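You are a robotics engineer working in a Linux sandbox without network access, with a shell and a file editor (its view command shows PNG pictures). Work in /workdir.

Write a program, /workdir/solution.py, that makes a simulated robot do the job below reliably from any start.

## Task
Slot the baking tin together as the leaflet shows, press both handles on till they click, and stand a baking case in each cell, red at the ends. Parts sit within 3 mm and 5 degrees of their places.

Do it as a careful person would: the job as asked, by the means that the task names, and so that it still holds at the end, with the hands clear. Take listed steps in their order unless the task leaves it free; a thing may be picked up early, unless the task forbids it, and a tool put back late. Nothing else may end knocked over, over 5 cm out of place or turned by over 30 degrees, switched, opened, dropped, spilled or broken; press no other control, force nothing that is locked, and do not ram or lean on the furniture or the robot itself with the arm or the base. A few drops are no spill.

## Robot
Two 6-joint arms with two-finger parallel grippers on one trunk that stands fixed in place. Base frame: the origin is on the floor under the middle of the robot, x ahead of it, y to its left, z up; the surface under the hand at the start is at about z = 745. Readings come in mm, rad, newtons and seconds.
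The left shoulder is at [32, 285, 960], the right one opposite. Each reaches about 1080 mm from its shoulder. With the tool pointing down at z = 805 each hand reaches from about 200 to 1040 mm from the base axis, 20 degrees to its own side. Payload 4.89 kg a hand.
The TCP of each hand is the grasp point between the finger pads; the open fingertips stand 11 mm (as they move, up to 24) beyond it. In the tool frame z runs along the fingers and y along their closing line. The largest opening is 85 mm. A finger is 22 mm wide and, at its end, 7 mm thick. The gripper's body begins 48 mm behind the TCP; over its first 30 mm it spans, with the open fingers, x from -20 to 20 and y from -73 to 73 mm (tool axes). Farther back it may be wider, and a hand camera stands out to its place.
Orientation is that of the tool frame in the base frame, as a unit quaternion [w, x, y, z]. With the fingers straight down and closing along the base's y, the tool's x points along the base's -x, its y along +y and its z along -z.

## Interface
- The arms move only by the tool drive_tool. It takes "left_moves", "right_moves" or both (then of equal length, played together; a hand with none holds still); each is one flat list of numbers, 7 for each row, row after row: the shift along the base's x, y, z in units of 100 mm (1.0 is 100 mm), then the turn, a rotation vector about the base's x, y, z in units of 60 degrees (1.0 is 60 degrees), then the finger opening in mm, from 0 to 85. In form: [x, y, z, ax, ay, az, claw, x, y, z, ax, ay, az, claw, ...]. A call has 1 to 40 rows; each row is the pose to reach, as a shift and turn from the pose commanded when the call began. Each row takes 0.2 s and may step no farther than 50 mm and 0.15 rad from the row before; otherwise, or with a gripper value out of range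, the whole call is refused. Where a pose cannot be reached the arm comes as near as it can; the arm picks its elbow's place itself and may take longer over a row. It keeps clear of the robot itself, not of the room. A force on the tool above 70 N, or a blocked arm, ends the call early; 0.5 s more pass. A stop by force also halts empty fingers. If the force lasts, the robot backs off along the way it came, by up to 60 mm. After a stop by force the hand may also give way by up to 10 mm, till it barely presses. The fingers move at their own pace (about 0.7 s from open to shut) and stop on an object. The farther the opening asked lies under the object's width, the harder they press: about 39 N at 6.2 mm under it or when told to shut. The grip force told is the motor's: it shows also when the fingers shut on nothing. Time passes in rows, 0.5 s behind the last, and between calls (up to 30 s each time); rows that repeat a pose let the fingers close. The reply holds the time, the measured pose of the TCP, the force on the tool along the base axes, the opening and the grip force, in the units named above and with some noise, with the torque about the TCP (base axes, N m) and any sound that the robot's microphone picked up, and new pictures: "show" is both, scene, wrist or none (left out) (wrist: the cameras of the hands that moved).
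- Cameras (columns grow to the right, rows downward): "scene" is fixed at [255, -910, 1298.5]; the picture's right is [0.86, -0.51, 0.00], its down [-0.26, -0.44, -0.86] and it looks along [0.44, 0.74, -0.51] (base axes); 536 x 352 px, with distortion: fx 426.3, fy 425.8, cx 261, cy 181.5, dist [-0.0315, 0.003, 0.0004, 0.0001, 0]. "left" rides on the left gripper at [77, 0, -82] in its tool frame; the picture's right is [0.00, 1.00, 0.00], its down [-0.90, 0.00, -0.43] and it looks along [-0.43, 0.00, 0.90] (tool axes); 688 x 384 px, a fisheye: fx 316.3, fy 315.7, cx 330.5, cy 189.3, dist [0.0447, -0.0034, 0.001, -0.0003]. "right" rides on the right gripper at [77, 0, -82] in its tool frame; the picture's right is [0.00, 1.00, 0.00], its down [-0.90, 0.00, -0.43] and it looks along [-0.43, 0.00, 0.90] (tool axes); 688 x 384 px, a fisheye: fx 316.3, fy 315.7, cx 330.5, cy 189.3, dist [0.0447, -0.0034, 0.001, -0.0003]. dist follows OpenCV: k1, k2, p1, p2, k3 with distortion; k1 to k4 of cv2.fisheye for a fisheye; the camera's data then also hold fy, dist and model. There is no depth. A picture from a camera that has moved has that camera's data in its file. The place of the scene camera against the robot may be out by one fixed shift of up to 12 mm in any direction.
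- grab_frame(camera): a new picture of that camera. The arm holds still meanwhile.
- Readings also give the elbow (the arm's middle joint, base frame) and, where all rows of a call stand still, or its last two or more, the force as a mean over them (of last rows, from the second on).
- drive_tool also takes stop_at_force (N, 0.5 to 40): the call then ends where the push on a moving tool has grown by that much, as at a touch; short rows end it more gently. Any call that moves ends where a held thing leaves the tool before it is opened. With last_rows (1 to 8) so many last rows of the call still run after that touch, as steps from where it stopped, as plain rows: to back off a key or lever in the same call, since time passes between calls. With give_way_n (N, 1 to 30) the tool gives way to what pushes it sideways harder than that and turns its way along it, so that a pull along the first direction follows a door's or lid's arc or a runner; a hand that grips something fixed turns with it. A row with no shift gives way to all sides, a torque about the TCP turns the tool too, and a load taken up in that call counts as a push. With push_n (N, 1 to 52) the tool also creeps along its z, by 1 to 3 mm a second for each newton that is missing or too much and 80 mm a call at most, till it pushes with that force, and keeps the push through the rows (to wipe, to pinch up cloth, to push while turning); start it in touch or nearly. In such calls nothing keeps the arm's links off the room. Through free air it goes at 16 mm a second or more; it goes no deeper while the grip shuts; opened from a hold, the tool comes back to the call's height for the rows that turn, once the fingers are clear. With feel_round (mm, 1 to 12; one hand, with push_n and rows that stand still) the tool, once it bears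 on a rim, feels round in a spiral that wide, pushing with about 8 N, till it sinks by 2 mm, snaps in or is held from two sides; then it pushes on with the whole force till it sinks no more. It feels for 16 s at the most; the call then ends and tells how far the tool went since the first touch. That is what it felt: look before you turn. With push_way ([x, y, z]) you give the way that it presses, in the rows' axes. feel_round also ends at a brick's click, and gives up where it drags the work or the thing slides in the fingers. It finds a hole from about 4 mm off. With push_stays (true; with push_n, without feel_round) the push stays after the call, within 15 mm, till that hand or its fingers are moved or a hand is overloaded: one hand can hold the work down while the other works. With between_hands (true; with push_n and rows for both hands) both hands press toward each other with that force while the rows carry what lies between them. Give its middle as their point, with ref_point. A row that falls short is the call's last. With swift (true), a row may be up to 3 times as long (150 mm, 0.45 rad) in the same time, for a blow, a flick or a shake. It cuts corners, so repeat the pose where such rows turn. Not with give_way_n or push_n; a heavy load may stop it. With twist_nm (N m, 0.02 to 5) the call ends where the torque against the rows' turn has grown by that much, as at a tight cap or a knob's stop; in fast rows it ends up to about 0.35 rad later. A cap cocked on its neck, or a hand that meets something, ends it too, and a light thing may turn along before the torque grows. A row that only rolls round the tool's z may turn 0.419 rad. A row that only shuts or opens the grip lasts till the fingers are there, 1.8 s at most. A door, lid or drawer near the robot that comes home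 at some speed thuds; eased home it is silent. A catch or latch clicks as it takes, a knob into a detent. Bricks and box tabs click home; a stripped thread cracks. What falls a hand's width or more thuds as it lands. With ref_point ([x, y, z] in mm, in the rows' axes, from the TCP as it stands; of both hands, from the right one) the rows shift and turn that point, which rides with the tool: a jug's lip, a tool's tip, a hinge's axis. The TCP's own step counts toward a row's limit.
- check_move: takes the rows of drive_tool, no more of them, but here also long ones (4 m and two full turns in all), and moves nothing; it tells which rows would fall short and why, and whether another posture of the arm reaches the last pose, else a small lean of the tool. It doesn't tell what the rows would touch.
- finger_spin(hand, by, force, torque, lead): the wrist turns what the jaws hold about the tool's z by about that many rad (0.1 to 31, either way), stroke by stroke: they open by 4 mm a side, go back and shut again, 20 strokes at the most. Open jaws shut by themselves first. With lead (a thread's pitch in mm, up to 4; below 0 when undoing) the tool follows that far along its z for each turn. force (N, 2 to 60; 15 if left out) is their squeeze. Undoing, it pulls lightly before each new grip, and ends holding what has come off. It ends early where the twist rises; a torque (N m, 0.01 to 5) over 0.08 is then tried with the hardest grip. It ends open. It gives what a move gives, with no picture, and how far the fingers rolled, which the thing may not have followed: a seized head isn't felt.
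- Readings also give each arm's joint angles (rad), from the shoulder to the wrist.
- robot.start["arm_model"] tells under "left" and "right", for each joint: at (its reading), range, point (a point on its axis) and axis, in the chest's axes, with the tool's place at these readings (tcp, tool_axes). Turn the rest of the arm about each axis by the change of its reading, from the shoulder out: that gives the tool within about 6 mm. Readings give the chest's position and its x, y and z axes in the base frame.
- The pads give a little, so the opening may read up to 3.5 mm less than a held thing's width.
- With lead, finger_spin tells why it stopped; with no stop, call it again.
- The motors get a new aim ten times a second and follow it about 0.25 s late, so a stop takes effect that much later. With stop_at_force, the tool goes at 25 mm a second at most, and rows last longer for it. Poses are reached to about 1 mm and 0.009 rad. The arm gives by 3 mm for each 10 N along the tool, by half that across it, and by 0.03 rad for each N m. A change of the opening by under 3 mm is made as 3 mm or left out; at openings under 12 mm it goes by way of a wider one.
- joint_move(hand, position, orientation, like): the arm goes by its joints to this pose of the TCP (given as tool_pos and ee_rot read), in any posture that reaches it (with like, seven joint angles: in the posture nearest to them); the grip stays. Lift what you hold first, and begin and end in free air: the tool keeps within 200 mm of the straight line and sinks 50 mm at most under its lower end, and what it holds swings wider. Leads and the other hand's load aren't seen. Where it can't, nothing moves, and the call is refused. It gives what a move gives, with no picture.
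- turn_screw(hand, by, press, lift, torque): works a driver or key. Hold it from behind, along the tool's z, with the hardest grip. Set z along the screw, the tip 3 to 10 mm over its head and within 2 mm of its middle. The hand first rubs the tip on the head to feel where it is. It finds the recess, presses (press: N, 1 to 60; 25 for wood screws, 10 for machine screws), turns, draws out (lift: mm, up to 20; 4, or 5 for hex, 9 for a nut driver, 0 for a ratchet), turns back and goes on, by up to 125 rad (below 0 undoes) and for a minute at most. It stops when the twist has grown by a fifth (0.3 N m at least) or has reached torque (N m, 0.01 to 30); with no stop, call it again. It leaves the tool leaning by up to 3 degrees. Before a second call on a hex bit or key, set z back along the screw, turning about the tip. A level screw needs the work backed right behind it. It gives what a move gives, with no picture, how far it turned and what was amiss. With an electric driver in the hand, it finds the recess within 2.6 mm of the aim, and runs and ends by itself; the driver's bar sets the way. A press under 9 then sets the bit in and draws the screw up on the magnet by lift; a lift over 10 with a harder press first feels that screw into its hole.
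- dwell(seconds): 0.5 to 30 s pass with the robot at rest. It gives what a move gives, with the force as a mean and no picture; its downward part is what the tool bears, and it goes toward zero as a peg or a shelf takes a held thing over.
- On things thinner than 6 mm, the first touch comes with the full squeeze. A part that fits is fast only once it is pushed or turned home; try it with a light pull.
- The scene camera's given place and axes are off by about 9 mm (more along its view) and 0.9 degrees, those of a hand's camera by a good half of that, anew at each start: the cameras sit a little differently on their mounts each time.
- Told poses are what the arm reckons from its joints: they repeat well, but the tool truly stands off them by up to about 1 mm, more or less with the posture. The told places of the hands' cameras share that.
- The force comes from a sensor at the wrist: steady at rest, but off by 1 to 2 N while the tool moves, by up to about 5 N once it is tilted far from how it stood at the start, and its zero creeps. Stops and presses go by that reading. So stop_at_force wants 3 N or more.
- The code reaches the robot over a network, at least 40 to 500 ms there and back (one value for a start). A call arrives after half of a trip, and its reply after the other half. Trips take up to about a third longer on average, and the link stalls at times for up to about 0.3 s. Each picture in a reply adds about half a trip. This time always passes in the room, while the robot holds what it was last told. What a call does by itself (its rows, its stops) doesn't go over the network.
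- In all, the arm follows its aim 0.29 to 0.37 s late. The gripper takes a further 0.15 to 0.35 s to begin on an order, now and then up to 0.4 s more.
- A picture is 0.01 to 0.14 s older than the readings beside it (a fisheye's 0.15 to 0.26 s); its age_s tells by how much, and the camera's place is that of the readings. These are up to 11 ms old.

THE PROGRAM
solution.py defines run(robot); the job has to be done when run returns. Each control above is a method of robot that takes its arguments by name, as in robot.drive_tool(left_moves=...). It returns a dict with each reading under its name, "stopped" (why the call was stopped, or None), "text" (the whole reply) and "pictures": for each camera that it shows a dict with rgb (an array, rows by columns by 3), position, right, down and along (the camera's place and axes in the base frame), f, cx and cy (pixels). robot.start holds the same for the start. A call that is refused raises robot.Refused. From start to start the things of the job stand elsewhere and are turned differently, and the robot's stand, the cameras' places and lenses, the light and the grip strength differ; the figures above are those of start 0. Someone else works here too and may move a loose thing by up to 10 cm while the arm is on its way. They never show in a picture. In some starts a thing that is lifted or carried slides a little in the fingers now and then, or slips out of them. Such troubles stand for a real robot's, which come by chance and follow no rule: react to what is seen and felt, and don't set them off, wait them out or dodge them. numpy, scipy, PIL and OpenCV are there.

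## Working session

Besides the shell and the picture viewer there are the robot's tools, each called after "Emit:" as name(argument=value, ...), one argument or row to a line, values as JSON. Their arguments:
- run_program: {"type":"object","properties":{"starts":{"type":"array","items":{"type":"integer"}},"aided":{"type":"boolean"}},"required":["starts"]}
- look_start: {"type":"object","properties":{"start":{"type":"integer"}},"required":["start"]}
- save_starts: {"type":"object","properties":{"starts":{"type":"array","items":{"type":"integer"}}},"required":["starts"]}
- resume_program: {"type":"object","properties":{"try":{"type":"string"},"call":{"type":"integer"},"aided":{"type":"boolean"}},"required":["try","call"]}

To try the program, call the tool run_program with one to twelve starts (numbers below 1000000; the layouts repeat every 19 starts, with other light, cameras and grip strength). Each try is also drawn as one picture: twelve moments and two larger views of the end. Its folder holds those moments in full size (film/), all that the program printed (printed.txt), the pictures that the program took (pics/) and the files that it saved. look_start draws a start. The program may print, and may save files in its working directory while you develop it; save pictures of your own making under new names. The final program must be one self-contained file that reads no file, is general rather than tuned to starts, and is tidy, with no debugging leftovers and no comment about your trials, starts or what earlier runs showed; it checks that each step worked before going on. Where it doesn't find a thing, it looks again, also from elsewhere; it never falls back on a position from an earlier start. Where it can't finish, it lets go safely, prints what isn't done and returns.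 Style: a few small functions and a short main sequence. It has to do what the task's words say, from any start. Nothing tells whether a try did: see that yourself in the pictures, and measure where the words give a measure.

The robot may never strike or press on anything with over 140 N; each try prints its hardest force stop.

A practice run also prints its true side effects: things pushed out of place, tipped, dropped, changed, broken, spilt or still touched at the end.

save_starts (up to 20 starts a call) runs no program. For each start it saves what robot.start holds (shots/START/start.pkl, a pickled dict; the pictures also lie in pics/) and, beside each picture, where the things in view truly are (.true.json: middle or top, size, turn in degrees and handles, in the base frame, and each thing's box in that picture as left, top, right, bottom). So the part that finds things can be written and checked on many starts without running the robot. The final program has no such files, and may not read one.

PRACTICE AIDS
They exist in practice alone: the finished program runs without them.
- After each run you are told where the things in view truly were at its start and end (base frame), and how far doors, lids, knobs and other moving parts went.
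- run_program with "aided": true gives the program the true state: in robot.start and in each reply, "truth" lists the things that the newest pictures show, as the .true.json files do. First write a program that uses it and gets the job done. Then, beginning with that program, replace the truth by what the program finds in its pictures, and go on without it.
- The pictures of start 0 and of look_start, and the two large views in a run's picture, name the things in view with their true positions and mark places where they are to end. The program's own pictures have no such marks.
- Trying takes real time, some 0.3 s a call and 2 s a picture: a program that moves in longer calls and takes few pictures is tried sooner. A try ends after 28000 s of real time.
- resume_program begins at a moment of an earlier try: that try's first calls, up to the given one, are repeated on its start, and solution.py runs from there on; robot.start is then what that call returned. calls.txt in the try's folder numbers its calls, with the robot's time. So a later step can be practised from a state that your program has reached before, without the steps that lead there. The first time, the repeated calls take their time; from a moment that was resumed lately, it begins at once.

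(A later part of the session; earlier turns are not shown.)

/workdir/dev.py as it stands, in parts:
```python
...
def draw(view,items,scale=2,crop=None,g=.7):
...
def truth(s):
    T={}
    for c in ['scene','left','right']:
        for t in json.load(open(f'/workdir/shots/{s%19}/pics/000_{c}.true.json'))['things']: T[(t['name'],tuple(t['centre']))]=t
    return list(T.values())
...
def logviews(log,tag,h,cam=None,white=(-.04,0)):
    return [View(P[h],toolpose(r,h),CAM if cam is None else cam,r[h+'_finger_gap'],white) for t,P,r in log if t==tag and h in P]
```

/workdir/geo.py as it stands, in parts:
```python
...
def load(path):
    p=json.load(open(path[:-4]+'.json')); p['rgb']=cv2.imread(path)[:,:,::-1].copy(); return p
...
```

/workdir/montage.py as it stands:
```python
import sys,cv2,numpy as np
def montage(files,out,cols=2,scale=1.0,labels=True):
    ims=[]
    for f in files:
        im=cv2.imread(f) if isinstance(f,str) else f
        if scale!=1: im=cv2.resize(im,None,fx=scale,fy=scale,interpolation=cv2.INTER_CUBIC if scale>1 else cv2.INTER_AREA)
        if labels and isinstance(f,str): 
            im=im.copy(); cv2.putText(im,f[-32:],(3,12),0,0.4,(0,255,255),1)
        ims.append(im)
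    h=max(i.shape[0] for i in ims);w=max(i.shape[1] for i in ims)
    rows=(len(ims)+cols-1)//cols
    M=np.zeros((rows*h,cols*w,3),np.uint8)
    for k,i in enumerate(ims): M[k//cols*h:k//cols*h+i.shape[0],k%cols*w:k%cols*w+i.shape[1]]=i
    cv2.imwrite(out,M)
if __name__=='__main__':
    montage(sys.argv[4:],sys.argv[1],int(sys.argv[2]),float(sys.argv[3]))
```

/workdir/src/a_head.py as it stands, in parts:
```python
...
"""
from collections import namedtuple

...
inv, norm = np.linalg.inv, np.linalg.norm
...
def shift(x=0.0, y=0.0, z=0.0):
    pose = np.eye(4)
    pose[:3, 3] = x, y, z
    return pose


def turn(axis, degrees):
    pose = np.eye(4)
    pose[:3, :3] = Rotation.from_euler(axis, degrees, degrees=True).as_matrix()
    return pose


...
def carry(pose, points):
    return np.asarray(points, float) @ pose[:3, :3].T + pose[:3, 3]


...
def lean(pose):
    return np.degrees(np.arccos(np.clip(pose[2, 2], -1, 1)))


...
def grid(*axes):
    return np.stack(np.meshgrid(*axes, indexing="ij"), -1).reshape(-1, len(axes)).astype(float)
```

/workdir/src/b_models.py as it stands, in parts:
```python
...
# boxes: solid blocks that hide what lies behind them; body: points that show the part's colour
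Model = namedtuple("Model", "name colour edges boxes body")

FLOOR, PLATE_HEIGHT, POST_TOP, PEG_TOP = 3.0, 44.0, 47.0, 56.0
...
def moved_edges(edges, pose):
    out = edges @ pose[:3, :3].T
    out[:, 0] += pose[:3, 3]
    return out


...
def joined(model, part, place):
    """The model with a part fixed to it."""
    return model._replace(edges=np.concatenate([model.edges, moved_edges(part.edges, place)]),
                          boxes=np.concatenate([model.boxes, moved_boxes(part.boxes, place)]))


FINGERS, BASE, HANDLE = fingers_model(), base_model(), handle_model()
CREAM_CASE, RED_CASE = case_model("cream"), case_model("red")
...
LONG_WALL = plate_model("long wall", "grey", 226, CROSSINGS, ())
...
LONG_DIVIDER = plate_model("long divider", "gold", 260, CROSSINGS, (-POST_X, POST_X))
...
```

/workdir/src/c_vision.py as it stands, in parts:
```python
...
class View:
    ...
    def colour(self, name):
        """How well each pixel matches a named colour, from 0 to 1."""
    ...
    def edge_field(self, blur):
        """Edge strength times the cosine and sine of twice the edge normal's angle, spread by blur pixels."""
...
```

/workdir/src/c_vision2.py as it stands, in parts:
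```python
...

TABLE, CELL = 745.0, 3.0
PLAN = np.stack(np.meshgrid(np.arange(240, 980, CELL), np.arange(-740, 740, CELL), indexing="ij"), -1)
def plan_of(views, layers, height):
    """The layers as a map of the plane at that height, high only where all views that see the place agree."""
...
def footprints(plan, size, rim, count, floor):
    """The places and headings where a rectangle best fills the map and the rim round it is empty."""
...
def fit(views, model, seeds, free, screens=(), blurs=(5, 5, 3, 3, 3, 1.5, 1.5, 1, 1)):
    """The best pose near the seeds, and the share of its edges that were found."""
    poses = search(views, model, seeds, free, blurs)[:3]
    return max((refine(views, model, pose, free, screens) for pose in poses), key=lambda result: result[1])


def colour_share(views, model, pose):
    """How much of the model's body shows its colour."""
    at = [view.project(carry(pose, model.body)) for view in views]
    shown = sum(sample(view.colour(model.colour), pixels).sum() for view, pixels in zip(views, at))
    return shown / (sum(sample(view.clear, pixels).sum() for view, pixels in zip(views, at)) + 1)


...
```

```bash
cd /workdir; cat >> src/c_vision2.py <<'E'
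def resting_poses(model, spot, table):
    """Ways in which a loose part may rest at a spot, on the table or on a board."""
    if model is HANDLE:
        rests = [shift(y=y) for y in (-4, 0, 4)] + [turn("z", a) @ shift(0, 8, 7) @ turn("x", 90) for a in (0, 180)]
    elif model in (CREAM_CASE, RED_CASE):
        tilts = [(0, 0)] + [(a, 20) for a in (0, 90, 180, 270)] + [(a, 86) for a in (0, 90, 180, 270)]
        rests = [shift(x, y, 28 - tilt / 14) @ turn("z", yaw + a) @ turn("x", tilt) @ shift(z=-28)
                 for x, y, yaw in grid((-6, 0, 6), (-6, 0, 6), range(0, 90, 15)) for a, tilt in tilts]
    else:
        rests = [shift(x, y) for x, y in grid((-8, 0, 8), (-2, 0, 2))]
    return [spot @ shift(z=table + lift) @ rest for lift in (0, BOARD) for rest in rests]


def find_parts(views, model, table, count):
    """The loose parts of one kind that the views show, as (score, pose), best first."""
    if model is HANDLE:
        layers, height, size = [view.colour(model.colour) for view in views], 14, (142, 14)
    elif model in (CREAM_CASE, RED_CASE):
        layers, height, size = [view.colour(model.colour) for view in views], 38, (44, 44)
    else:
        layers = [norm(view.edge_field(1), axis=2) for view in views]
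        height, size = BOARD + PLATE_HEIGHT, (2 * model.boxes[0, 1, 0], 3)
    found = []
    for spot in footprints(plan_of(views, layers, table + height), size, 9, count, 0.2):
        pose, share = fit(views, model, resting_poses(model, spot, table), FREE)
        found.append((share, colour_share(views, model, pose), pose))
    return found


E
sed -i 's/^TABLE, CELL = 745.0, 3.0/TABLE, BOARD, CELL = 745.0, 10.0, 3.0/' src/c_vision2.py
python3 - <<'E'
s=open('src/b_models.py').read()
s=s.replace('''Model = namedtuple("Model", "name colour edges boxes body")
''','''@dataclass(eq=False)
class Model:
    name: str
    colour: str
    edges: np.ndarray
    boxes: np.ndarray
    body: np.ndarray

''').replace('''model._replace(edges=np.concatenate([model.edges, moved_edges(part.edges, place)]),
                          boxes''','''replace(model, edges=np.concatenate([model.edges, moved_edges(part.edges, place)]),
                   boxes''')
open('src/b_models.py','w').write(s)
s=open('src/a_head.py').read()
open('src/a_head.py','w').write(s.replace("from collections import namedtuple","from dataclasses import dataclass, replace"))
E
cat > tmp/t6.py <<'E'
exec(open('/workdir/dev.py').read())
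CAL=pickle.load(open('tmp/cal.pkl','rb')); ims=[]
for s in map(int,sys.argv[2:]):
    log=pickle.load(open(f'runs/005_start{s}/log.pkl','rb')); T=truth(s)
    for h,models in [('left',[(LONG_WALL,4),(LONG_DIVIDER,3)]),('right',[(HANDLE,4),(CREAM_CASE,7),(RED_CASE,5)])]:
        if h[0] not in sys.argv[1]: continue
        cam,p,w=CAL[s,h]; V=logviews(log,'over',h,cam,w); items=[]
        for m,n in models:
            t=time.time(); F=find_parts(V,m,p[2,3],n); out=[]
            for q,c,pose in F:
                mid=carry(pose,[0,0,28 if 'case' in m.name else 22]); d=min(norm(mid-t_['centre']) for t_ in T)
                out.append('%.2f/%.2f[%s z%.0f l%.0f]'%(q,c,'%.1f'%d if d<15 else '%.0f,%.0f'%tuple(mid[:2]),pose[2,3],lean(pose)))
                items.append((m,pose))
            print(s,m.name[:9],' '.join(out),'%.0fs'%(time.time()-t))
        ims.append(draw(V[2],items,1.3))
montage(ims,'tmp/a.png',2)
E
(python3 tmp/t6.py lr 0 4 7 > tmp/o1 & python3 tmp/t6.py lr 8 10 11 15 > tmp/o2; wait; cat tmp/o1 tmp/o2)
```

```text
0 long wall 0.38/0.30[480,260 z764 l12] 0.55/0.66[1.3 z755 l0] 0.65/0.01[782,162 z756 l2] 0.45/0.42[705,104 z755 l1] 2s
0 long divi 0.43/0.07[477,244 z752 l6] 0.66/0.84[3.1 z757 l6] 0.51/0.00[7.1 z748 l3] 2s
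0 handle 0.21/0.79[584,466 z736 l26] 0.35/0.83[303,-220 z751 l42] 0.71/0.78[336,390 z755 l30] 0.65/0.87[783,-473 z753 l96] 2s
0 cream bak 0.55/0.84[6.6 z753 l13] 0.64/0.84[3.4 z754 l7] 0.44/0.79[891,401 z794 l105] 0.38/0.98[401,-212 z751 l18] 0.53/0.79[6.1 z751 l7] 0.24/0.74[780,-312 z742 l8] 0.59/0.85[913,-273 z749 l30] 3s
0 red bakin 0.63/0.98[4.0 z751 l2] 0.72/0.98[4.2 z751 l1] 0.68/0.97[4.3 z751 l1] 0.66/0.97[812,-353 z756 l3] 0.68/0.97[4.3 z751 l1] 2s
4 long wall 0.73/0.07[430,167 z744 l5] 0.69/0.19[432,359 z753 l8] 0.73/0.90[1.2 z756 l5] 0.80/0.00[0.8 z755 l1] 2s
4 long divi 0.66/0.12[431,200 z745 l5] 0.65/0.00[434,390 z750 l6] 0.86/0.73[0.5 z755 l1] 2s
4 handle 0.77/0.97[721,-405 z753 l5] 0.69/0.94[721,-351 z754 l1] 0.58/0.64[861,210 z749 l21] 0.46/0.74[687,139 z742 l131] 2s
4 cream bak 0.69/0.93[3.2 z752 l1] 0.64/0.90[3.2 z757 l8] 0.64/0.87[2.6 z753 l2] 0.47/0.90[4.5 z754 l9] 0.52/0.88[413,-269 z753 l19] 0.50/0.94[413,-127 z746 l2] 0.55/0.98[405,-541 z771 l96] 3s
4 red bakin 0.65/0.99[3.8 z751 l1] 0.66/0.99[3.4 z752 l1] 0.65/0.99[760,-236 z755 l2] 0.73/0.99[2.7 z751 l18] 0.73/0.99[2.6 z751 l18] 2s
7 long wall 0.52/0.37[341,145 z755 l19] 0.69/0.28[341,329 z759 l20] 0.82/0.10[1.7 z757 l0] 0.84/0.58[0.6 z755 l1] 2s
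7 long divi 0.68/0.00[344,147 z766 l20] 0.64/0.00[341,344 z758 l20] 0.85/0.62[1.6 z756 l1] 2s
7 handle 0.69/0.88[620,-404 z754 l0] 0.82/0.88[667,-360 z761 l91] 0.70/0.70[826,-89 z770 l46] 0.52/0.72[285,371 z743 l35] 2s
7 cream bak 0.46/0.86[9.1 z751 l16] 0.58/0.86[6.7 z755 l16] 0.64/0.95[5.6 z755 l16] 0.21/0.93[684,-156 z736 l17] 0.20/0.94[575,-568 z725 l45] 0.57/0.96[322,-429 z753 l17] 0.50/0.98[316,-535 z739 l25] 2s
7 red bakin 0.61/0.96[694,-235 z752 l4] 0.75/0.99[1.5 z754 l1] 0.63/0.98[3.0 z752 l2] 0.68/0.98[2.3 z753 l20] 0.70/0.98[1.7 z756 l20] 2s
8 long wall 0.61/0.32[388,220 z760 l13] 0.67/0.13[386,52 z750 l16] 0.61/0.35[388,424 z765 l13] 0.75/0.81[3.4 z757 l11] 2s
8 long divi 0.61/0.00[387,203 z758 l17] 0.61/0.00[385,422 z751 l13] 0.63/0.00[386,27 z751 l13] 2s
8 handle 0.74/0.92[670,-345 z755 l0] 0.72/0.91[670,-399 z756 l4] 0.50/0.71[310,361 z756 l9] 0.45/0.53[768,599 z758 l110] 2s
8 cream bak 0.66/0.87[1.5 z755 l2] 0.58/0.85[0.5 z755 l5] 0.63/0.93[2.0 z754 l3] 0.58/0.94[2.5 z756 l7] 0.51/0.98[361,-546 z754 l91] 0.54/0.68[816,160 z770 l110] 0.49/0.98[364,-362 z747 l27] 3s
8 red bakin 0.76/0.99[1.6 z753 l1] 0.65/0.99[3.3 z752 l0] 0.71/0.98[737,-252 z756 l2] 0.77/0.98[1.7 z766 l86] 0.77/0.98[1.7 z766 l86] 2s
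10 long wall 0.52/0.29[385,183 z748 l14] 0.62/0.64[5.0 z755 l10] 0.66/0.34[4.3 z752 l2] 0.69/0.10[430,204 z743 l10] 2s
10 long divi 0.61/0.00[383,189 z743 l14] 0.72/0.52[4.6 z752 l3] 0.57/0.00[3.4 z753 l1] 2s
10 handle 0.72/0.84[671,-450 z753 l1] 0.52/0.62[860,499 z754 l91] 0.75/0.70[671,-505 z752 l0] 0.51/0.65[306,323 z755 l36] 2s
10 cream bak 0.50/0.80[5.7 z754 l11] 0.46/0.83[5.7 z753 l10] 0.22/0.85[497,5 z766 l104] 0.34/0.79[412,-225 z755 l24] 0.55/0.87[2.3 z753 l1] 0.60/0.91[813,-183 z785 l87] 0.72/0.55[820,32 z763 l91] 3s
10 red bakin 0.63/0.98[4.9 z750 l1] 0.62/0.99[2.9 z752 l1] 0.61/0.96[3.2 z752 l2] 0.67/0.97[803,-369 z764 l84] 0.67/0.97[803,-369 z764 l84] 2s
11 long wall 0.76/0.10[1.4 z755 l0] 0.80/0.84[1.5 z755 l0] 0.52/0.00[296,103 z751 l22] 0.81/0.77[1.5 z756 l0] 2s
11 long divi 0.66/0.87[6.5 z749 l0] 0.59/0.00[299,62 z760 l32] 0.62/0.00[1.7 z755 l0] 2s
11 handle 0.72/0.86[570,-450 z754 l1] 0.74/0.75[570,-505 z753 l3] 0.42/0.56[782,-195 z739 l17] 0.71/0.55[803,574 z744 l91] 2s
11 cream bak 0.56/0.94[0.7 z752 l17] 0.51/0.75[2.0 z753 l2] 0.63/0.83[2.7 z752 l0] 0.57/0.94[13.6 z769 l26] 0.30/0.96[904,-294 z763 l97] 0.51/0.86[713,-203 z794 l88] 0.42/0.67[702,8 z771 l99] 3s
11 red bakin 0.65/0.99[610,-334 z752 l0] 0.65/0.98[4.3 z751 l1] 0.48/0.95[4.7 z759 l29] 0.56/0.97[5.9 z748 l19] 0.51/0.94[5.9 z750 l7] 2s
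15 long wall 0.67/0.00[1.0 z756 l1] 0.55/0.96[6.1 z760 l12] 0.73/0.67[2.5 z753 l1] 0.42/0.15[477,318 z757 l11] 2s
15 long divi 0.76/0.79[1.1 z756 l2] 0.50/0.00[6.1 z754 l14] 0.57/0.70[7.5 z749 l4] 2s
15 handle 0.79/0.95[783,-348 z761 l97] 0.76/0.86[770,-405 z754 l1] 0.51/0.75[354,373 z752 l33] 0.42/0.91[848,80 z767 l88] 2s
15 cream bak 0.63/0.82[0.6 z756 l2] 0.58/0.94[2.4 z753 l2] 0.54/0.78[4.0 z752 l2] 0.51/0.89[2.1 z756 l6] 0.49/0.98[391,-209 z752 l18] 0.38/0.99[459,-525 z754 l78] 0.18/0.89[709,-557 z756 l109] 3s
15 red bakin 0.68/0.98[3.6 z751 l0] 0.63/0.99[2.4 z753 l1] 0.68/0.98[0.9 z755 l30] 0.65/0.94[833,-196 z758 l2] 0.66/0.95[843,-191 z777 l96] 2s
```

```bash
cd /workdir; ls; ls src tmp runs; cat src/a_head.py src/b_models.py
```

```text
ba.py
basic.py
dev.py
geo.py
main1.py
montage.py
pics
runs
shots
solution.py
src
start0
tmp
runs:
002_start0
003_start0
005_start0
005_start10
005_start11
005_start15
005_start4
005_start7
005_start8

src:
a_head.py
b_models.py
c_vision.py
c_vision2.py

tmp:
a.png
b.png
cal.pkl
col.py
m.py
o1
o2
t1.py
t2.py
t3.py
t4.py
t5.py
t6.py
"""Slot the divided baking tin together, press its handles on and fill its cells.

Every part is found by fitting a model of its edges to pictures from the hand cameras.
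Lengths are in mm, poses are 4 x 4 matrices in the base frame unless a name says otherwise.
"""
from dataclasses import dataclass, replace

import cv2
import numpy as np
from scipy.optimize import least_squares
from scipy.spatial.transform import Rotation

inv, norm = np.linalg.inv, np.linalg.norm


class Trouble(Exception):
    """A step that did not work."""


# ---------------------------------------------------------------- poses

def shift(x=0.0, y=0.0, z=0.0):
    pose = np.eye(4)
    pose[:3, 3] = x, y, z
    return pose


def turn(axis, degrees):
    pose = np.eye(4)
    pose[:3, :3] = Rotation.from_euler(axis, degrees, degrees=True).as_matrix()
    return pose


def nudged(poses, steps):
    """Poses moved by steps: a shift and a rotation vector about their own origins, in base axes."""
    steps = np.asarray(steps, float)
    out = np.array(np.broadcast_to(poses, steps.shape[:-1] + (4, 4)))
    out[..., :3, :3] = Rotation.from_rotvec(steps[..., 3:]).as_matrix() @ out[..., :3, :3]
    out[..., :3, 3] += steps[..., :3]
    return out


def step_between(a, b):
    """The step that takes pose a to pose b."""
    return np.r_[b[:3, 3] - a[:3, 3], Rotation.from_matrix(b[:3, :3] @ a[:3, :3].T).as_rotvec()]


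def carry(pose, points):
    return np.asarray(points, float) @ pose[:3, :3].T + pose[:3, 3]


def heading(pose):
    return np.degrees(np.arctan2(pose[1, 0], pose[0, 0]))


def lean(pose):
    return np.degrees(np.arccos(np.clip(pose[2, 2], -1, 1)))


def upright(pose):
    return shift(*pose[:3, 3]) @ turn("z", heading(pose))


def grid(*axes):
    return np.stack(np.meshgrid(*axes, indexing="ij"), -1).reshape(-1, len(axes)).astype(float)


# ---------------------------------------------------------------- models of the parts

# edges: rows of point, direction and the normals of the two faces that meet there
# boxes: solid blocks that hide what lies behind them; body: points that show the part's colour
@dataclass(eq=False)
class Model:
    name: str
    colour: str
    edges: np.ndarray
    boxes: np.ndarray
    body: np.ndarray


FLOOR, PLATE_HEIGHT, POST_TOP, PEG_TOP = 3.0, 44.0, 47.0, 56.0
POST_X, POST_Y, PITCH = 120.0, 62.0, 58.0
CASE_WIDTH, CASE_FOOT, CASE_HEIGHT = 47.0, 39.0, 56.0
BAR, GRIP = (142.0, 14.0, 8.0), (79.0, 11.5, 22.6)


def prism(outline, low, high, taper=1.0, spacing=3.0):
    """Edge samples of an anticlockwise outline raised from low (scaled by taper) to high."""
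    top = np.c_[outline, np.full(len(outline), high)]
    foot = np.c_[np.multiply(outline, taper), np.full(len(outline), low)]
    sides = np.cross(np.roll(top, -1, 0) - top, top - foot)
    sides /= norm(sides, axis=1, keepdims=True)
    lines = []
    for i in range(len(top)):
        lines += [(top[i - 1], top[i], sides[i - 1], (0, 0, 1)),
                  (foot[i - 1], foot[i], sides[i - 1], (0, 0, -1)),
                  (foot[i], top[i], sides[i - 1], sides[i])]
    rows = []
    for a, b, one, other in lines:
        count = round(norm(b - a) / spacing)
        rows += [(a + (b - a) * (k + 0.5) / count, (b - a) / norm(b - a), one, other) for k in range(count)]
    return np.array(rows, float)


def rectangle(x0, x1, y0, y1):
    return np.array([(x0, y0), (x1, y0), (x1, y1), (x0, y1)], float)


def moved_edges(edges, pose):
    out = edges @ pose[:3, :3].T
    out[:, 0] += pose[:3, 3]
    return out


def moved_boxes(boxes, pose):
    """Boxes under a pose that only mirrors them or turns them by right angles."""
    return np.sort(carry(pose, boxes), axis=1)


def base_model():
    """The tin's base; its origin lies on the table under its middle."""
    post = [(114, 56), (114, 50), (118.1, 50), (118.1, 56), (121.9, 56), (121.9, 50), (128, 50),
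            (128, 70), (108, 70), (108, 63.9), (114, 63.9), (114, 60.1), (108, 60.1), (108, 56)]
    ring = np.radians(np.arange(0, 360, 45))
    peg = np.c_[POST_X + 3 * np.cos(ring), POST_Y + 3 * np.sin(ring)]
    corner = np.concatenate([prism(post, FLOOR, POST_TOP), prism(peg, PEG_TOP - 1.5, PEG_TOP - 0.5)])
    blocks = np.array([[(114, 50, 0), (128, 70, POST_TOP)], [(108, 56, 0), (128, 70, POST_TOP)]])
    mirrors = [np.diag([sx, sy, 1, 1]) for sx, sy in grid((-1, 1), (-1, 1))]
    edges = [prism(rectangle(-136, 136, -78, 78), 0, FLOOR)] + [moved_edges(corner, m) for m in mirrors]
    boxes = [[[(-136, -78, 0), (136, 78, FLOOR)]]] + [moved_boxes(blocks, m) for m in mirrors]
    return Model("tin base", "grey", np.concatenate(edges), np.concatenate(boxes),
                 grid(np.linspace(-120, 120, 7), np.linspace(-66, 66, 4), [FLOOR]))


def plate_model(name, colour, length, top_notches, low_notches):
    """An upright plate along x; its origin is the middle of its lower edge."""
    end, high = length / 2, PLATE_HEIGHT
    notch = [(-3.9, 0), (-1.9, 2.5), (-1.9, 22), (1.9, 22), (1.9, 2.5), (3.9, 0)]
    outline = [(-end, 0)] + [(x + u, v) for x in low_notches for u, v in notch] + [(end, 0)]
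    outline += [(end, high - 1.5), (end - 1.5, high)]
    outline += [(x - u, high - v) for x in top_notches[::-1] for u, v in notch]
    outline += [(1.5 - end, high), (-end, high - 1.5)]
    return Model(name, colour, moved_edges(prism(outline, -1.5, 1.5), turn("x", 90)),
                 np.array([[(-end, -1.5, 0), (end, 1.5, high)]]),
                 grid(np.linspace(5 - end, end - 5, 12), [0], [high - 10, high - 5]))


def handle_model():
    """A handle along x; its origin is the middle of its underside."""
    (length, width, thick), (grip, narrow, high) = BAR, GRIP
    ring = np.radians(np.arange(0, -360, -45))
    edges = [prism(rectangle(-length / 2, length / 2, -width / 2, width / 2), 0, thick),
             prism(rectangle(-grip / 2, grip / 2, -narrow / 2, narrow / 2), thick, high)]
    for y in (-POST_Y, POST_Y):
        hole = prism(np.c_[y + 3.3 * np.cos(ring), 3.3 * np.sin(ring)], 0, thick)
        hole = hole[abs(hole[:, 1, 2]) < 0.5]
        hole[:, 2] = hole[:, 3]
        edges.append(hole)
    boxes = np.array([[(-length / 2, -width / 2, 0), (length / 2, width / 2, thick)],
                      [(-grip / 2, -narrow / 2, 0), (grip / 2, narrow / 2, high)]])
    body = np.r_[grid(np.linspace(-67, 67, 12), (-3, 3), [4]), grid(np.linspace(-36, 36, 8), [0], (12, 18))]
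    return Model("handle", "black", np.concatenate(edges), boxes, body)


def case_model(colour):
    """A baking case; its origin is the middle of its foot."""
    half, cut = CASE_WIDTH / 2, 4.0
    outline = np.concatenate([carry(turn("z", a), [(half, half - cut, 0), (half - cut, half, 0)])[:, :2]
                              for a in (0, 90, 180, 270)])
    edges = prism(outline, 0, CASE_HEIGHT, CASE_FOOT / CASE_WIDTH)
    body = np.r_[grid((-15, 0, 15), (-15, 0, 15), [5]), grid((-19, 0, 19), (-19, 0, 19), (28, 52))]
    return Model(colour + " baking case", colour, edges, np.array([[(-17, -17, 1), (17, 17, 50)]], float), body)


def fingers_model():
    """The two pads of an open gripper, in the tool frame."""
    outline = [(-10.8, -26.4), (10.8, -26.4), (10.8, 7.5), (8.3, 10.8), (-8.3, 10.8), (-10.8, 7.5)]
    pad = moved_edges(prism(outline, 42.65, 49.4, spacing=1.5), turn("x", 90))
    pad = pad[(pad[:, 0, 0] < 10.7) | (pad[:, 0, 2] < 7.4)]
    return Model("fingers", "black", np.concatenate([pad, moved_edges(pad, np.diag([1, -1, 1, 1]))]),
                 np.zeros((0, 2, 3)), grid((-6, 6), (-43, 43), (-20, -8, 4)))


def joined(model, part, place):
    """The model with a part fixed to it."""
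    return replace(model, edges=np.concatenate([model.edges, moved_edges(part.edges, place)]),
                   boxes=np.concatenate([model.boxes, moved_boxes(part.boxes, place)]))


FINGERS, BASE, HANDLE = fingers_model(), base_model(), handle_model()
CREAM_CASE, RED_CASE = case_model("cream"), case_model("red")
CROSSINGS = (-PITCH, 0, PITCH)
LONG_WALL = plate_model("long wall", "grey", 226, CROSSINGS, ())
SHORT_WALL = plate_model("short wall", "grey", 110, (0,), ())
LONG_DIVIDER = plate_model("long divider", "gold", 260, CROSSINGS, (-POST_X, POST_X))
SHORT_DIVIDER = plate_model("short divider", "gold", 144, (), (-POST_Y, 0, POST_Y))
```

```bash
cd /workdir; cat src/c_vision.py src/c_vision2.py
```

```text
# ---------------------------------------------------------------- pictures

def sample(image, pixels, how=cv2.INTER_LINEAR):
    """The image's values at any array of pixel places; zero outside of it."""
    flat = pixels.reshape(-1, 2).astype(np.float32)
    padded = np.resize(flat, (len(flat) // 1000 + 1, 1000, 2))
    values = cv2.remap(image, padded, None, how).reshape(-1, *image.shape[2:])
    return values[:len(flat)].reshape(pixels.shape[:-1] + image.shape[2:])


def hidden(eye, points, boxes, margin=0.3):
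    """Which points lie behind or inside one of the boxes, shrunk by the margin."""
    rays = (points - eye)[:, None] + 1e-9
    a, b = (boxes[:, 0] + margin - eye) / rays, (boxes[:, 1] - margin - eye) / rays
    enter, leave = np.minimum(a, b).max(2), np.maximum(a, b).min(2)
    return ((enter < leave) & (enter < 1) & (leave > 0)).any(1)


def fingertip(gap):
    """How far the fingertips stand beyond the TCP at this opening."""
    return np.interp(gap, (0, 20, 40, 60, 85), (24, 23.7, 22, 18.5, 11))


def gripper_boxes(gap):
    """Blocks that cover the fingers and their links, in the tool frame."""
    tip, inner = fingertip(gap), gap / 2
    one = np.array([[(-11, inner, tip - 45), (11, inner + 8, tip)],
                    [(-11, inner, tip - 45), (11, inner + 13, tip - 15)],
                    [(-14, inner - 4, tip - 60), (14, inner + 30, tip - 42)],
                    [(-20, max(inner - 22, 0), -90), (20, inner + 32, tip - 55)]])
    return np.concatenate([one, moved_boxes(one, np.diag([1, -1, 1, 1]))])


class View:
    """A picture from a hand camera at tool @ camera; the gripper is masked out if its opening is given."""

    def __init__(self, picture, tool, camera, gap, white):
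        self.picture, self.tool, self.pose, self.gap, self.white = picture, tool, tool @ camera, gap, white
        tone = cv2.GaussianBlur(np.log(picture["rgb"].astype(np.float32) + 20), (0, 0), 0.6)
        tone = 2 * tone - tone.mean(2, keepdims=True)
        self.slopes = [cv2.Scharr(tone, -1, dx, 1 - dx) / 32 for dx in (1, 0)]
        self.clear = self.clear_mask()
        self.maps = {}

    def pixels(self, local):
        """Fisheye projection of points in the camera's frame."""
        p = self.picture
        radius = np.hypot(local[..., 0], local[..., 1]) + 1e-9
        angle = np.minimum(np.arctan2(radius, local[..., 2]), 1.5)
        scale = angle * np.polyval([*p["dist"][::-1], 1], angle * angle) / radius
        return local[..., :2] * scale[..., None] * (p["f"], p["fy"]) + (p["cx"], p["cy"])

    def project(self, points):
        return self.pixels(carry(inv(self.pose), points))

    def clear_mask(self):
        """1 where the picture shows the room, 0 on the gripper and beyond the lens's circle."""
        mask = (cv2.blur(self.picture["rgb"].max(2), (5, 5)) > 4).astype(np.float32)
        mask[:, 60:-60] = 1
        for low, high in () if self.gap is None else gripper_boxes(self.gap):
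            points = carry(self.tool, grid(*np.linspace(low, high, 4).T))
            cv2.fillConvexPoly(mask, cv2.convexHull(self.project(points).astype(np.int32)), 0)
        return cv2.erode(mask, np.ones((7, 7)), borderValue=0)

    def tints(self):
        """Log red over green and green over blue, less those of grey, and log brightness."""
        tone = np.log(cv2.GaussianBlur(self.picture["rgb"].astype(np.float32), (0, 0), 1) + 4)
        return tone[..., 0] - tone[..., 1] - self.white[0], tone[..., 1] - tone[..., 2] - self.white[1], tone[..., 1]

    def colour(self, name):
        """How well each pixel matches a named colour, from 0 to 1."""
        if name not in self.maps:
            rg, gb, light = self.tints()
            margins = {"wood": (rg - 0.05, gb - 0.1, light - 3.5, 0.5 - rg),
                       "grey": (0.17 - rg, 0.17 - gb, rg + 0.12, light - 3.0),
                       "black": (0.12 - rg, 0.12 - gb, (5.0 - light) / 4),
                       "gold": (gb - 0.42, 0.6 - rg),
                       "red": (rg - gb - 0.3, rg - 0.4),
                       "cream": (gb - 0.06, 0.19 - rg, gb - rg + 0.02, 0.36 - gb, light - 3.5)}[name]
            self.maps[name] = np.clip(0.5 + np.min(margins, 0) / 0.08, 0, 1) * self.clear
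        return self.maps[name]

    def edge_field(self, blur):
        """Edge strength times the cosine and sine of twice the edge normal's angle, spread by blur pixels."""
        if blur not in self.maps:
            gx, gy = self.slopes
            field = np.dstack([(gx * gx - gy * gy).mean(2), 2 * (gx * gy).mean(2)])
            field *= (self.clear / ((gx * gx + gy * gy).mean(2) + 0.05 ** 2))[..., None]
            field = cv2.GaussianBlur(field, (0, 0), blur) * max(1, blur / 1.5)
            self.maps[blur] = field / np.maximum(1, norm(field, axis=2, keepdims=True))
        return self.maps[blur]


# ---------------------------------------------------------------- fitting a model to pictures

FLAT, UPRIGHT, FREE = [0, 1, 5], [0, 1, 2, 5], [0, 1, 2, 3, 4, 5]
RANDOM = np.random.default_rng(0)


def reach_of(model):
    """How far the model's points move for a unit of each of a step's six numbers."""
    return np.r_[np.ones(3), np.full(3, norm(model.edges[:, 0], axis=1).mean())]


def rate(views, model, poses, blur):
    """For each pose, how well the model's edges and colour agree with the pictures, from 0 to 1."""
    edges = model.edges[RANDOM.permutation(len(model.edges))[:160]]
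    total = weight = 0
    for view in views:
        local = inv(view.pose) @ poses
        axes, origin = local[:, :3, :3].transpose(0, 2, 1), local[:, None, :3, 3]
        eye = -(axes @ local[:, :3, 3:])[..., 0]
        facing = [eye @ edges[:, k].T > (edges[:, 0] * edges[:, k]).sum(1) for k in (2, 3)]
        at = view.pixels(edges[:, 0] @ axes + origin)
        dx, dy = np.moveaxis(view.pixels((edges[:, 0] + edges[:, 1]) @ axes + origin) - at, -1, 0)
        field = sample(view.edge_field(blur), at)
        match = (field[..., 0] * (dy * dy - dx * dx) - field[..., 1] * 2 * dx * dy) / (dx * dx + dy * dy + 1e-6)
        seen = (facing[0] | facing[1]) * sample(view.clear, at)
        inside = view.pixels(model.body @ axes + origin)
        colour = sample(view.colour(model.colour), inside).sum(1) / (sample(view.clear, inside).sum(1) + 1)
        total += (match * seen).sum(1) * 0.7 + colour * seen.sum(1) * 0.3
        weight += seen.sum(1)
    return total / (weight + 20)


def search(views, model, seeds, free, blurs=(5, 5, 3, 3, 3, 1.5, 1.5, 1, 1)):
    """Climb from the best seeds while the edges are sharpened; the poses found, best first."""
    poses = np.asarray(seeds)
    scores = np.concatenate([rate(views, model, poses[i:i + 500], blurs[0]) for i in range(0, len(poses), 500)])
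    spread = np.isin(range(6), free) / reach_of(model)
    for count, blur in zip(np.linspace(30, 8, len(blurs)).astype(int), blurs):
        poses = poses[np.argsort(-scores)[:count]]
        steps = RANDOM.normal(0, 0.7 * blur, (len(poses), 400 // len(poses), 6)) * spread
        steps[:, 0] = 0
        trials = nudged(np.repeat(poses, steps.shape[1], 0), steps.reshape(-1, 6))
        scores = rate(views, model, trials, blur).reshape(len(poses), -1)
        poses = trials.reshape(len(poses), -1, 4, 4)[np.arange(len(poses)), scores.argmax(1)]
        scores = scores.max(1)
    return poses[np.argsort(-scores)]


def edge_offsets(view, model, pose, span, screens):
    """For the model's edge samples in sight: how far along its normal the nearest edge in the
    picture lies (pixels), that edge's weight, and how each of a step's numbers moves the sample."""
    eye = carry(inv(pose), view.pose[:3, 3])
    facing = np.einsum("nkc,nc->nk", model.edges[:, 2:], eye - model.edges[:, 0]).max(1) > 0
    edges = model.edges[facing]
    edges = edges[~hidden(eye, edges[:, 0], model.boxes)]
    points = carry(pose, edges[:, 0])
    at = view.project(points)
    along = view.project(carry(pose, edges[:, 0] + edges[:, 1])) - at
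    keep = (sample(view.clear, at) > 0.9) & (norm(along, axis=1) > 0.2)
    for frame, boxes in screens:
        keep &= ~hidden(carry(inv(frame), view.pose[:3, 3]), carry(inv(frame), points), boxes, -1.0)
    points, at, along = points[keep], at[keep], along[keep] / norm(along[keep], axis=1, keepdims=True)
    normal = along[:, ::-1] * (1, -1)
    ticks = np.arange(-span - 1, span + 1.1, 0.5)
    strip = (at[:, None] + ticks[:, None] * normal[:, None])[None] + np.multiply.outer((-1, 0, 1), along)[:, :, None]
    gx, gy = (sample(slope, strip, cv2.INTER_CUBIC).mean(0) for slope in view.slopes)
    across = norm(gx * normal[:, None, :1] + gy * normal[:, None, 1:], axis=2)
    askew = norm(gx * along[:, None, :1] + gy * along[:, None, 1:], axis=2)
    before, mid, after = across[:, :-2], across[:, 1:-1], across[:, 2:]
    offsets = ticks[1:-1] + 0.25 * (before - after) / np.minimum(before - 2 * mid + after, -1e-9)
    strength = np.maximum(mid - askew[:, 1:-1], 0) ** 2
    weights = (mid >= before) & (mid > after)
    weights = weights * strength / (strength + 0.05 ** 2)
    best = (np.arange(len(at)), (weights / (1 + (2 * offsets / span) ** 2)).argmax(1))
    moves = np.stack([((view.project(points + axis) - at) * normal).sum(1) for axis in np.eye(3)], 1)
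    return np.clip(offsets[best], -span, span), weights[best], np.c_[moves, np.cross(points - pose[:3, 3], moves)]


def refine(views, model, pose, free, screens=()):
    """Fit the pose to a fraction of a pixel; also gives the share of the edges in sight that were found."""
    damping = np.diag(0.05 * reach_of(model)[free] ** 2)
    for span in (4, 3, 2, 2):
        offsets, weights, moves = map(np.concatenate, zip(*(edge_offsets(v, model, pose, span, screens) for v in views)))
        moves, step = moves[:, free], np.zeros(6)
        for _ in range(6):
            misses = offsets - moves @ step[free]
            trust = weights / (1 + (misses / (0.3 * span)) ** 2) ** 2
            step[free] = np.linalg.solve(moves.T * trust @ moves + damping, moves.T @ (trust * offsets))
        pose = nudged(pose, step)
    return pose, (weights * (abs(misses) < 1)).sum() / (len(weights) + 10)


# ---------------------------------------------------------------- finding things on the table

TABLE, BOARD, CELL = 745.0, 10.0, 3.0
PLAN = np.stack(np.meshgrid(np.arange(240, 980, CELL), np.arange(-740, 740, CELL), indexing="ij"), -1)


def plan_of(views, layers, height):
    """The layers as a map of the plane at that height, high only where all views that see the place agree."""
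    points = np.dstack([PLAN, np.full(PLAN.shape[:2], height)])
    at = [view.project(points) for view in views]
    seen = np.array([sample(view.clear, pixels) > 0.9 for view, pixels in zip(views, at)])
    values = np.where(seen, [sample(layer, pixels) for layer, pixels in zip(layers, at)], 0)
    mean = values.sum(0) / np.maximum(seen.sum(0), 1.5)
    return (mean * np.where(seen, values, 1).min(0)) ** 0.5


def footprints(plan, size, rim, count, floor):
    """The places and headings where a rectangle best fills the map and the rim round it is empty."""
    radius = int(norm(np.divide(size, 2) + rim) / CELL) + 1
    ticks = np.arange(-radius, radius + 1) * CELL
    best, angles = np.zeros(plan.shape), np.zeros(plan.shape)
    for angle in np.arange(-90, 90, min(15, 500 / size[0])):
        local = abs(grid(ticks, ticks) @ turn("z", angle)[:2, :2]).reshape(len(ticks), len(ticks), 2)
        core = np.clip((np.divide(size, 2) - local) / CELL + 0.5, 0, 1).prod(2)
        around = (local < np.divide(size, 2) + rim).all(2) * (1 - core)
        match = cv2.filter2D(plan, -1, core / core.sum() - 0.7 * around / around.sum(), borderType=cv2.BORDER_CONSTANT)
        angles[match > best] = angle
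        best = np.maximum(best, match)
    found = []
    while len(found) < count and best.max() > floor:
        index = np.unravel_index(best.argmax(), best.shape)
        found.append(shift(*PLAN[index]) @ turn("z", angles[index]))
        local = abs((PLAN - PLAN[index]) @ found[-1][:2, :2])
        best[(local < np.maximum(np.multiply(size, 0.8), 12)).all(2)] = 0
    return found


def fit(views, model, seeds, free, screens=(), blurs=(5, 5, 3, 3, 3, 1.5, 1.5, 1, 1)):
    """The best pose near the seeds, and the share of its edges that were found."""
    poses = search(views, model, seeds, free, blurs)[:3]
    return max((refine(views, model, pose, free, screens) for pose in poses), key=lambda result: result[1])


def colour_share(views, model, pose):
    """How much of the model's body shows its colour."""
    at = [view.project(carry(pose, model.body)) for view in views]
    shown = sum(sample(view.colour(model.colour), pixels).sum() for view, pixels in zip(views, at))
    return shown / (sum(sample(view.clear, pixels).sum() for view, pixels in zip(views, at)) + 1)


def fitted_camera(views, base_poses, fingers_seen):
    """The camera's place on the tool, and the base's pose, that best explain several views."""
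    points, pads = BASE.edges[::25, 0], FINGERS.edges[::8, 0]
    seen = [view.project(carry(pose, points)) for view, pose in zip(views, base_poses)]
    first, pads_at = inv(views[0].tool) @ views[0].pose, views[0].pixels(carry(fingers_seen, pads))

    def poses(x):
        return nudged(first, x[:6]), nudged(upright(base_poses[0]), np.r_[x[6:9], 0, 0, x[9]])

    def misses(x):
        camera, base = poses(x)
        rows = [view.pixels(carry(inv(view.tool @ camera) @ base, points)) - at for view, at in zip(views, seen)]
        return np.r_[np.ravel(rows), 2 * np.ravel(views[0].pixels(carry(inv(camera), pads)) - pads_at)]

    result = least_squares(misses, np.zeros(10), loss="soft_l1", x_scale="jac")
    return *poses(result.x), np.median(abs(result.fun))


def find_base(views):
    """The bare base: a grey rectangle with posts, and wood round it."""
    grey, wood = (plan_of(views, [view.colour(name) for view in views], TABLE) for name in ("grey", "wood"))
    found = []
    for spot in footprints(grey - wood, (272, 156), 20, 3, 0.5):
        pose, share = fit(views, BASE, [spot @ shift(z=TABLE + z) for z in (-15, 0, 15)], UPRIGHT)
        found.append((share * colour_share(views, BASE, pose), pose))
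    return max(found, key=lambda item: item[0], default=(0, None))


def resting_poses(model, spot, table):
    """Ways in which a loose part may rest at a spot, on the table or on a board."""
    if model is HANDLE:
        rests = [shift(y=y) for y in (-4, 0, 4)] + [turn("z", a) @ shift(0, 8, 7) @ turn("x", 90) for a in (0, 180)]
    elif model in (CREAM_CASE, RED_CASE):
        tilts = [(0, 0)] + [(a, 20) for a in (0, 90, 180, 270)] + [(a, 86) for a in (0, 90, 180, 270)]
        rests = [shift(x, y, 28 - tilt / 14) @ turn("z", yaw + a) @ turn("x", tilt) @ shift(z=-28)
                 for x, y, yaw in grid((-6, 0, 6), (-6, 0, 6), range(0, 90, 15)) for a, tilt in tilts]
    else:
        rests = [shift(x, y) for x, y in grid((-8, 0, 8), (-2, 0, 2))]
    return [spot @ shift(z=table + lift) @ rest for lift in (0, BOARD) for rest in rests]


def find_parts(views, model, table, count):
    """The loose parts of one kind that the views show, as (score, pose), best first."""
    if model is HANDLE:
        layers, height, size = [view.colour(model.colour) for view in views], 14, (142, 14)
    elif model in (CREAM_CASE, RED_CASE):
        layers, height, size = [view.colour(model.colour) for view in views], 38, (44, 44)
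    else:
        layers = [norm(view.edge_field(1), axis=2) for view in views]
        height, size = BOARD + PLATE_HEIGHT, (2 * model.boxes[0, 1, 0], 3)
    found = []
    for spot in footprints(plan_of(views, layers, table + height), size, 9, count, 0.2):
        pose, share = fit(views, model, resting_poses(model, spot, table), FREE)
        found.append((share, colour_share(views, model, pose), pose))
    return found
```

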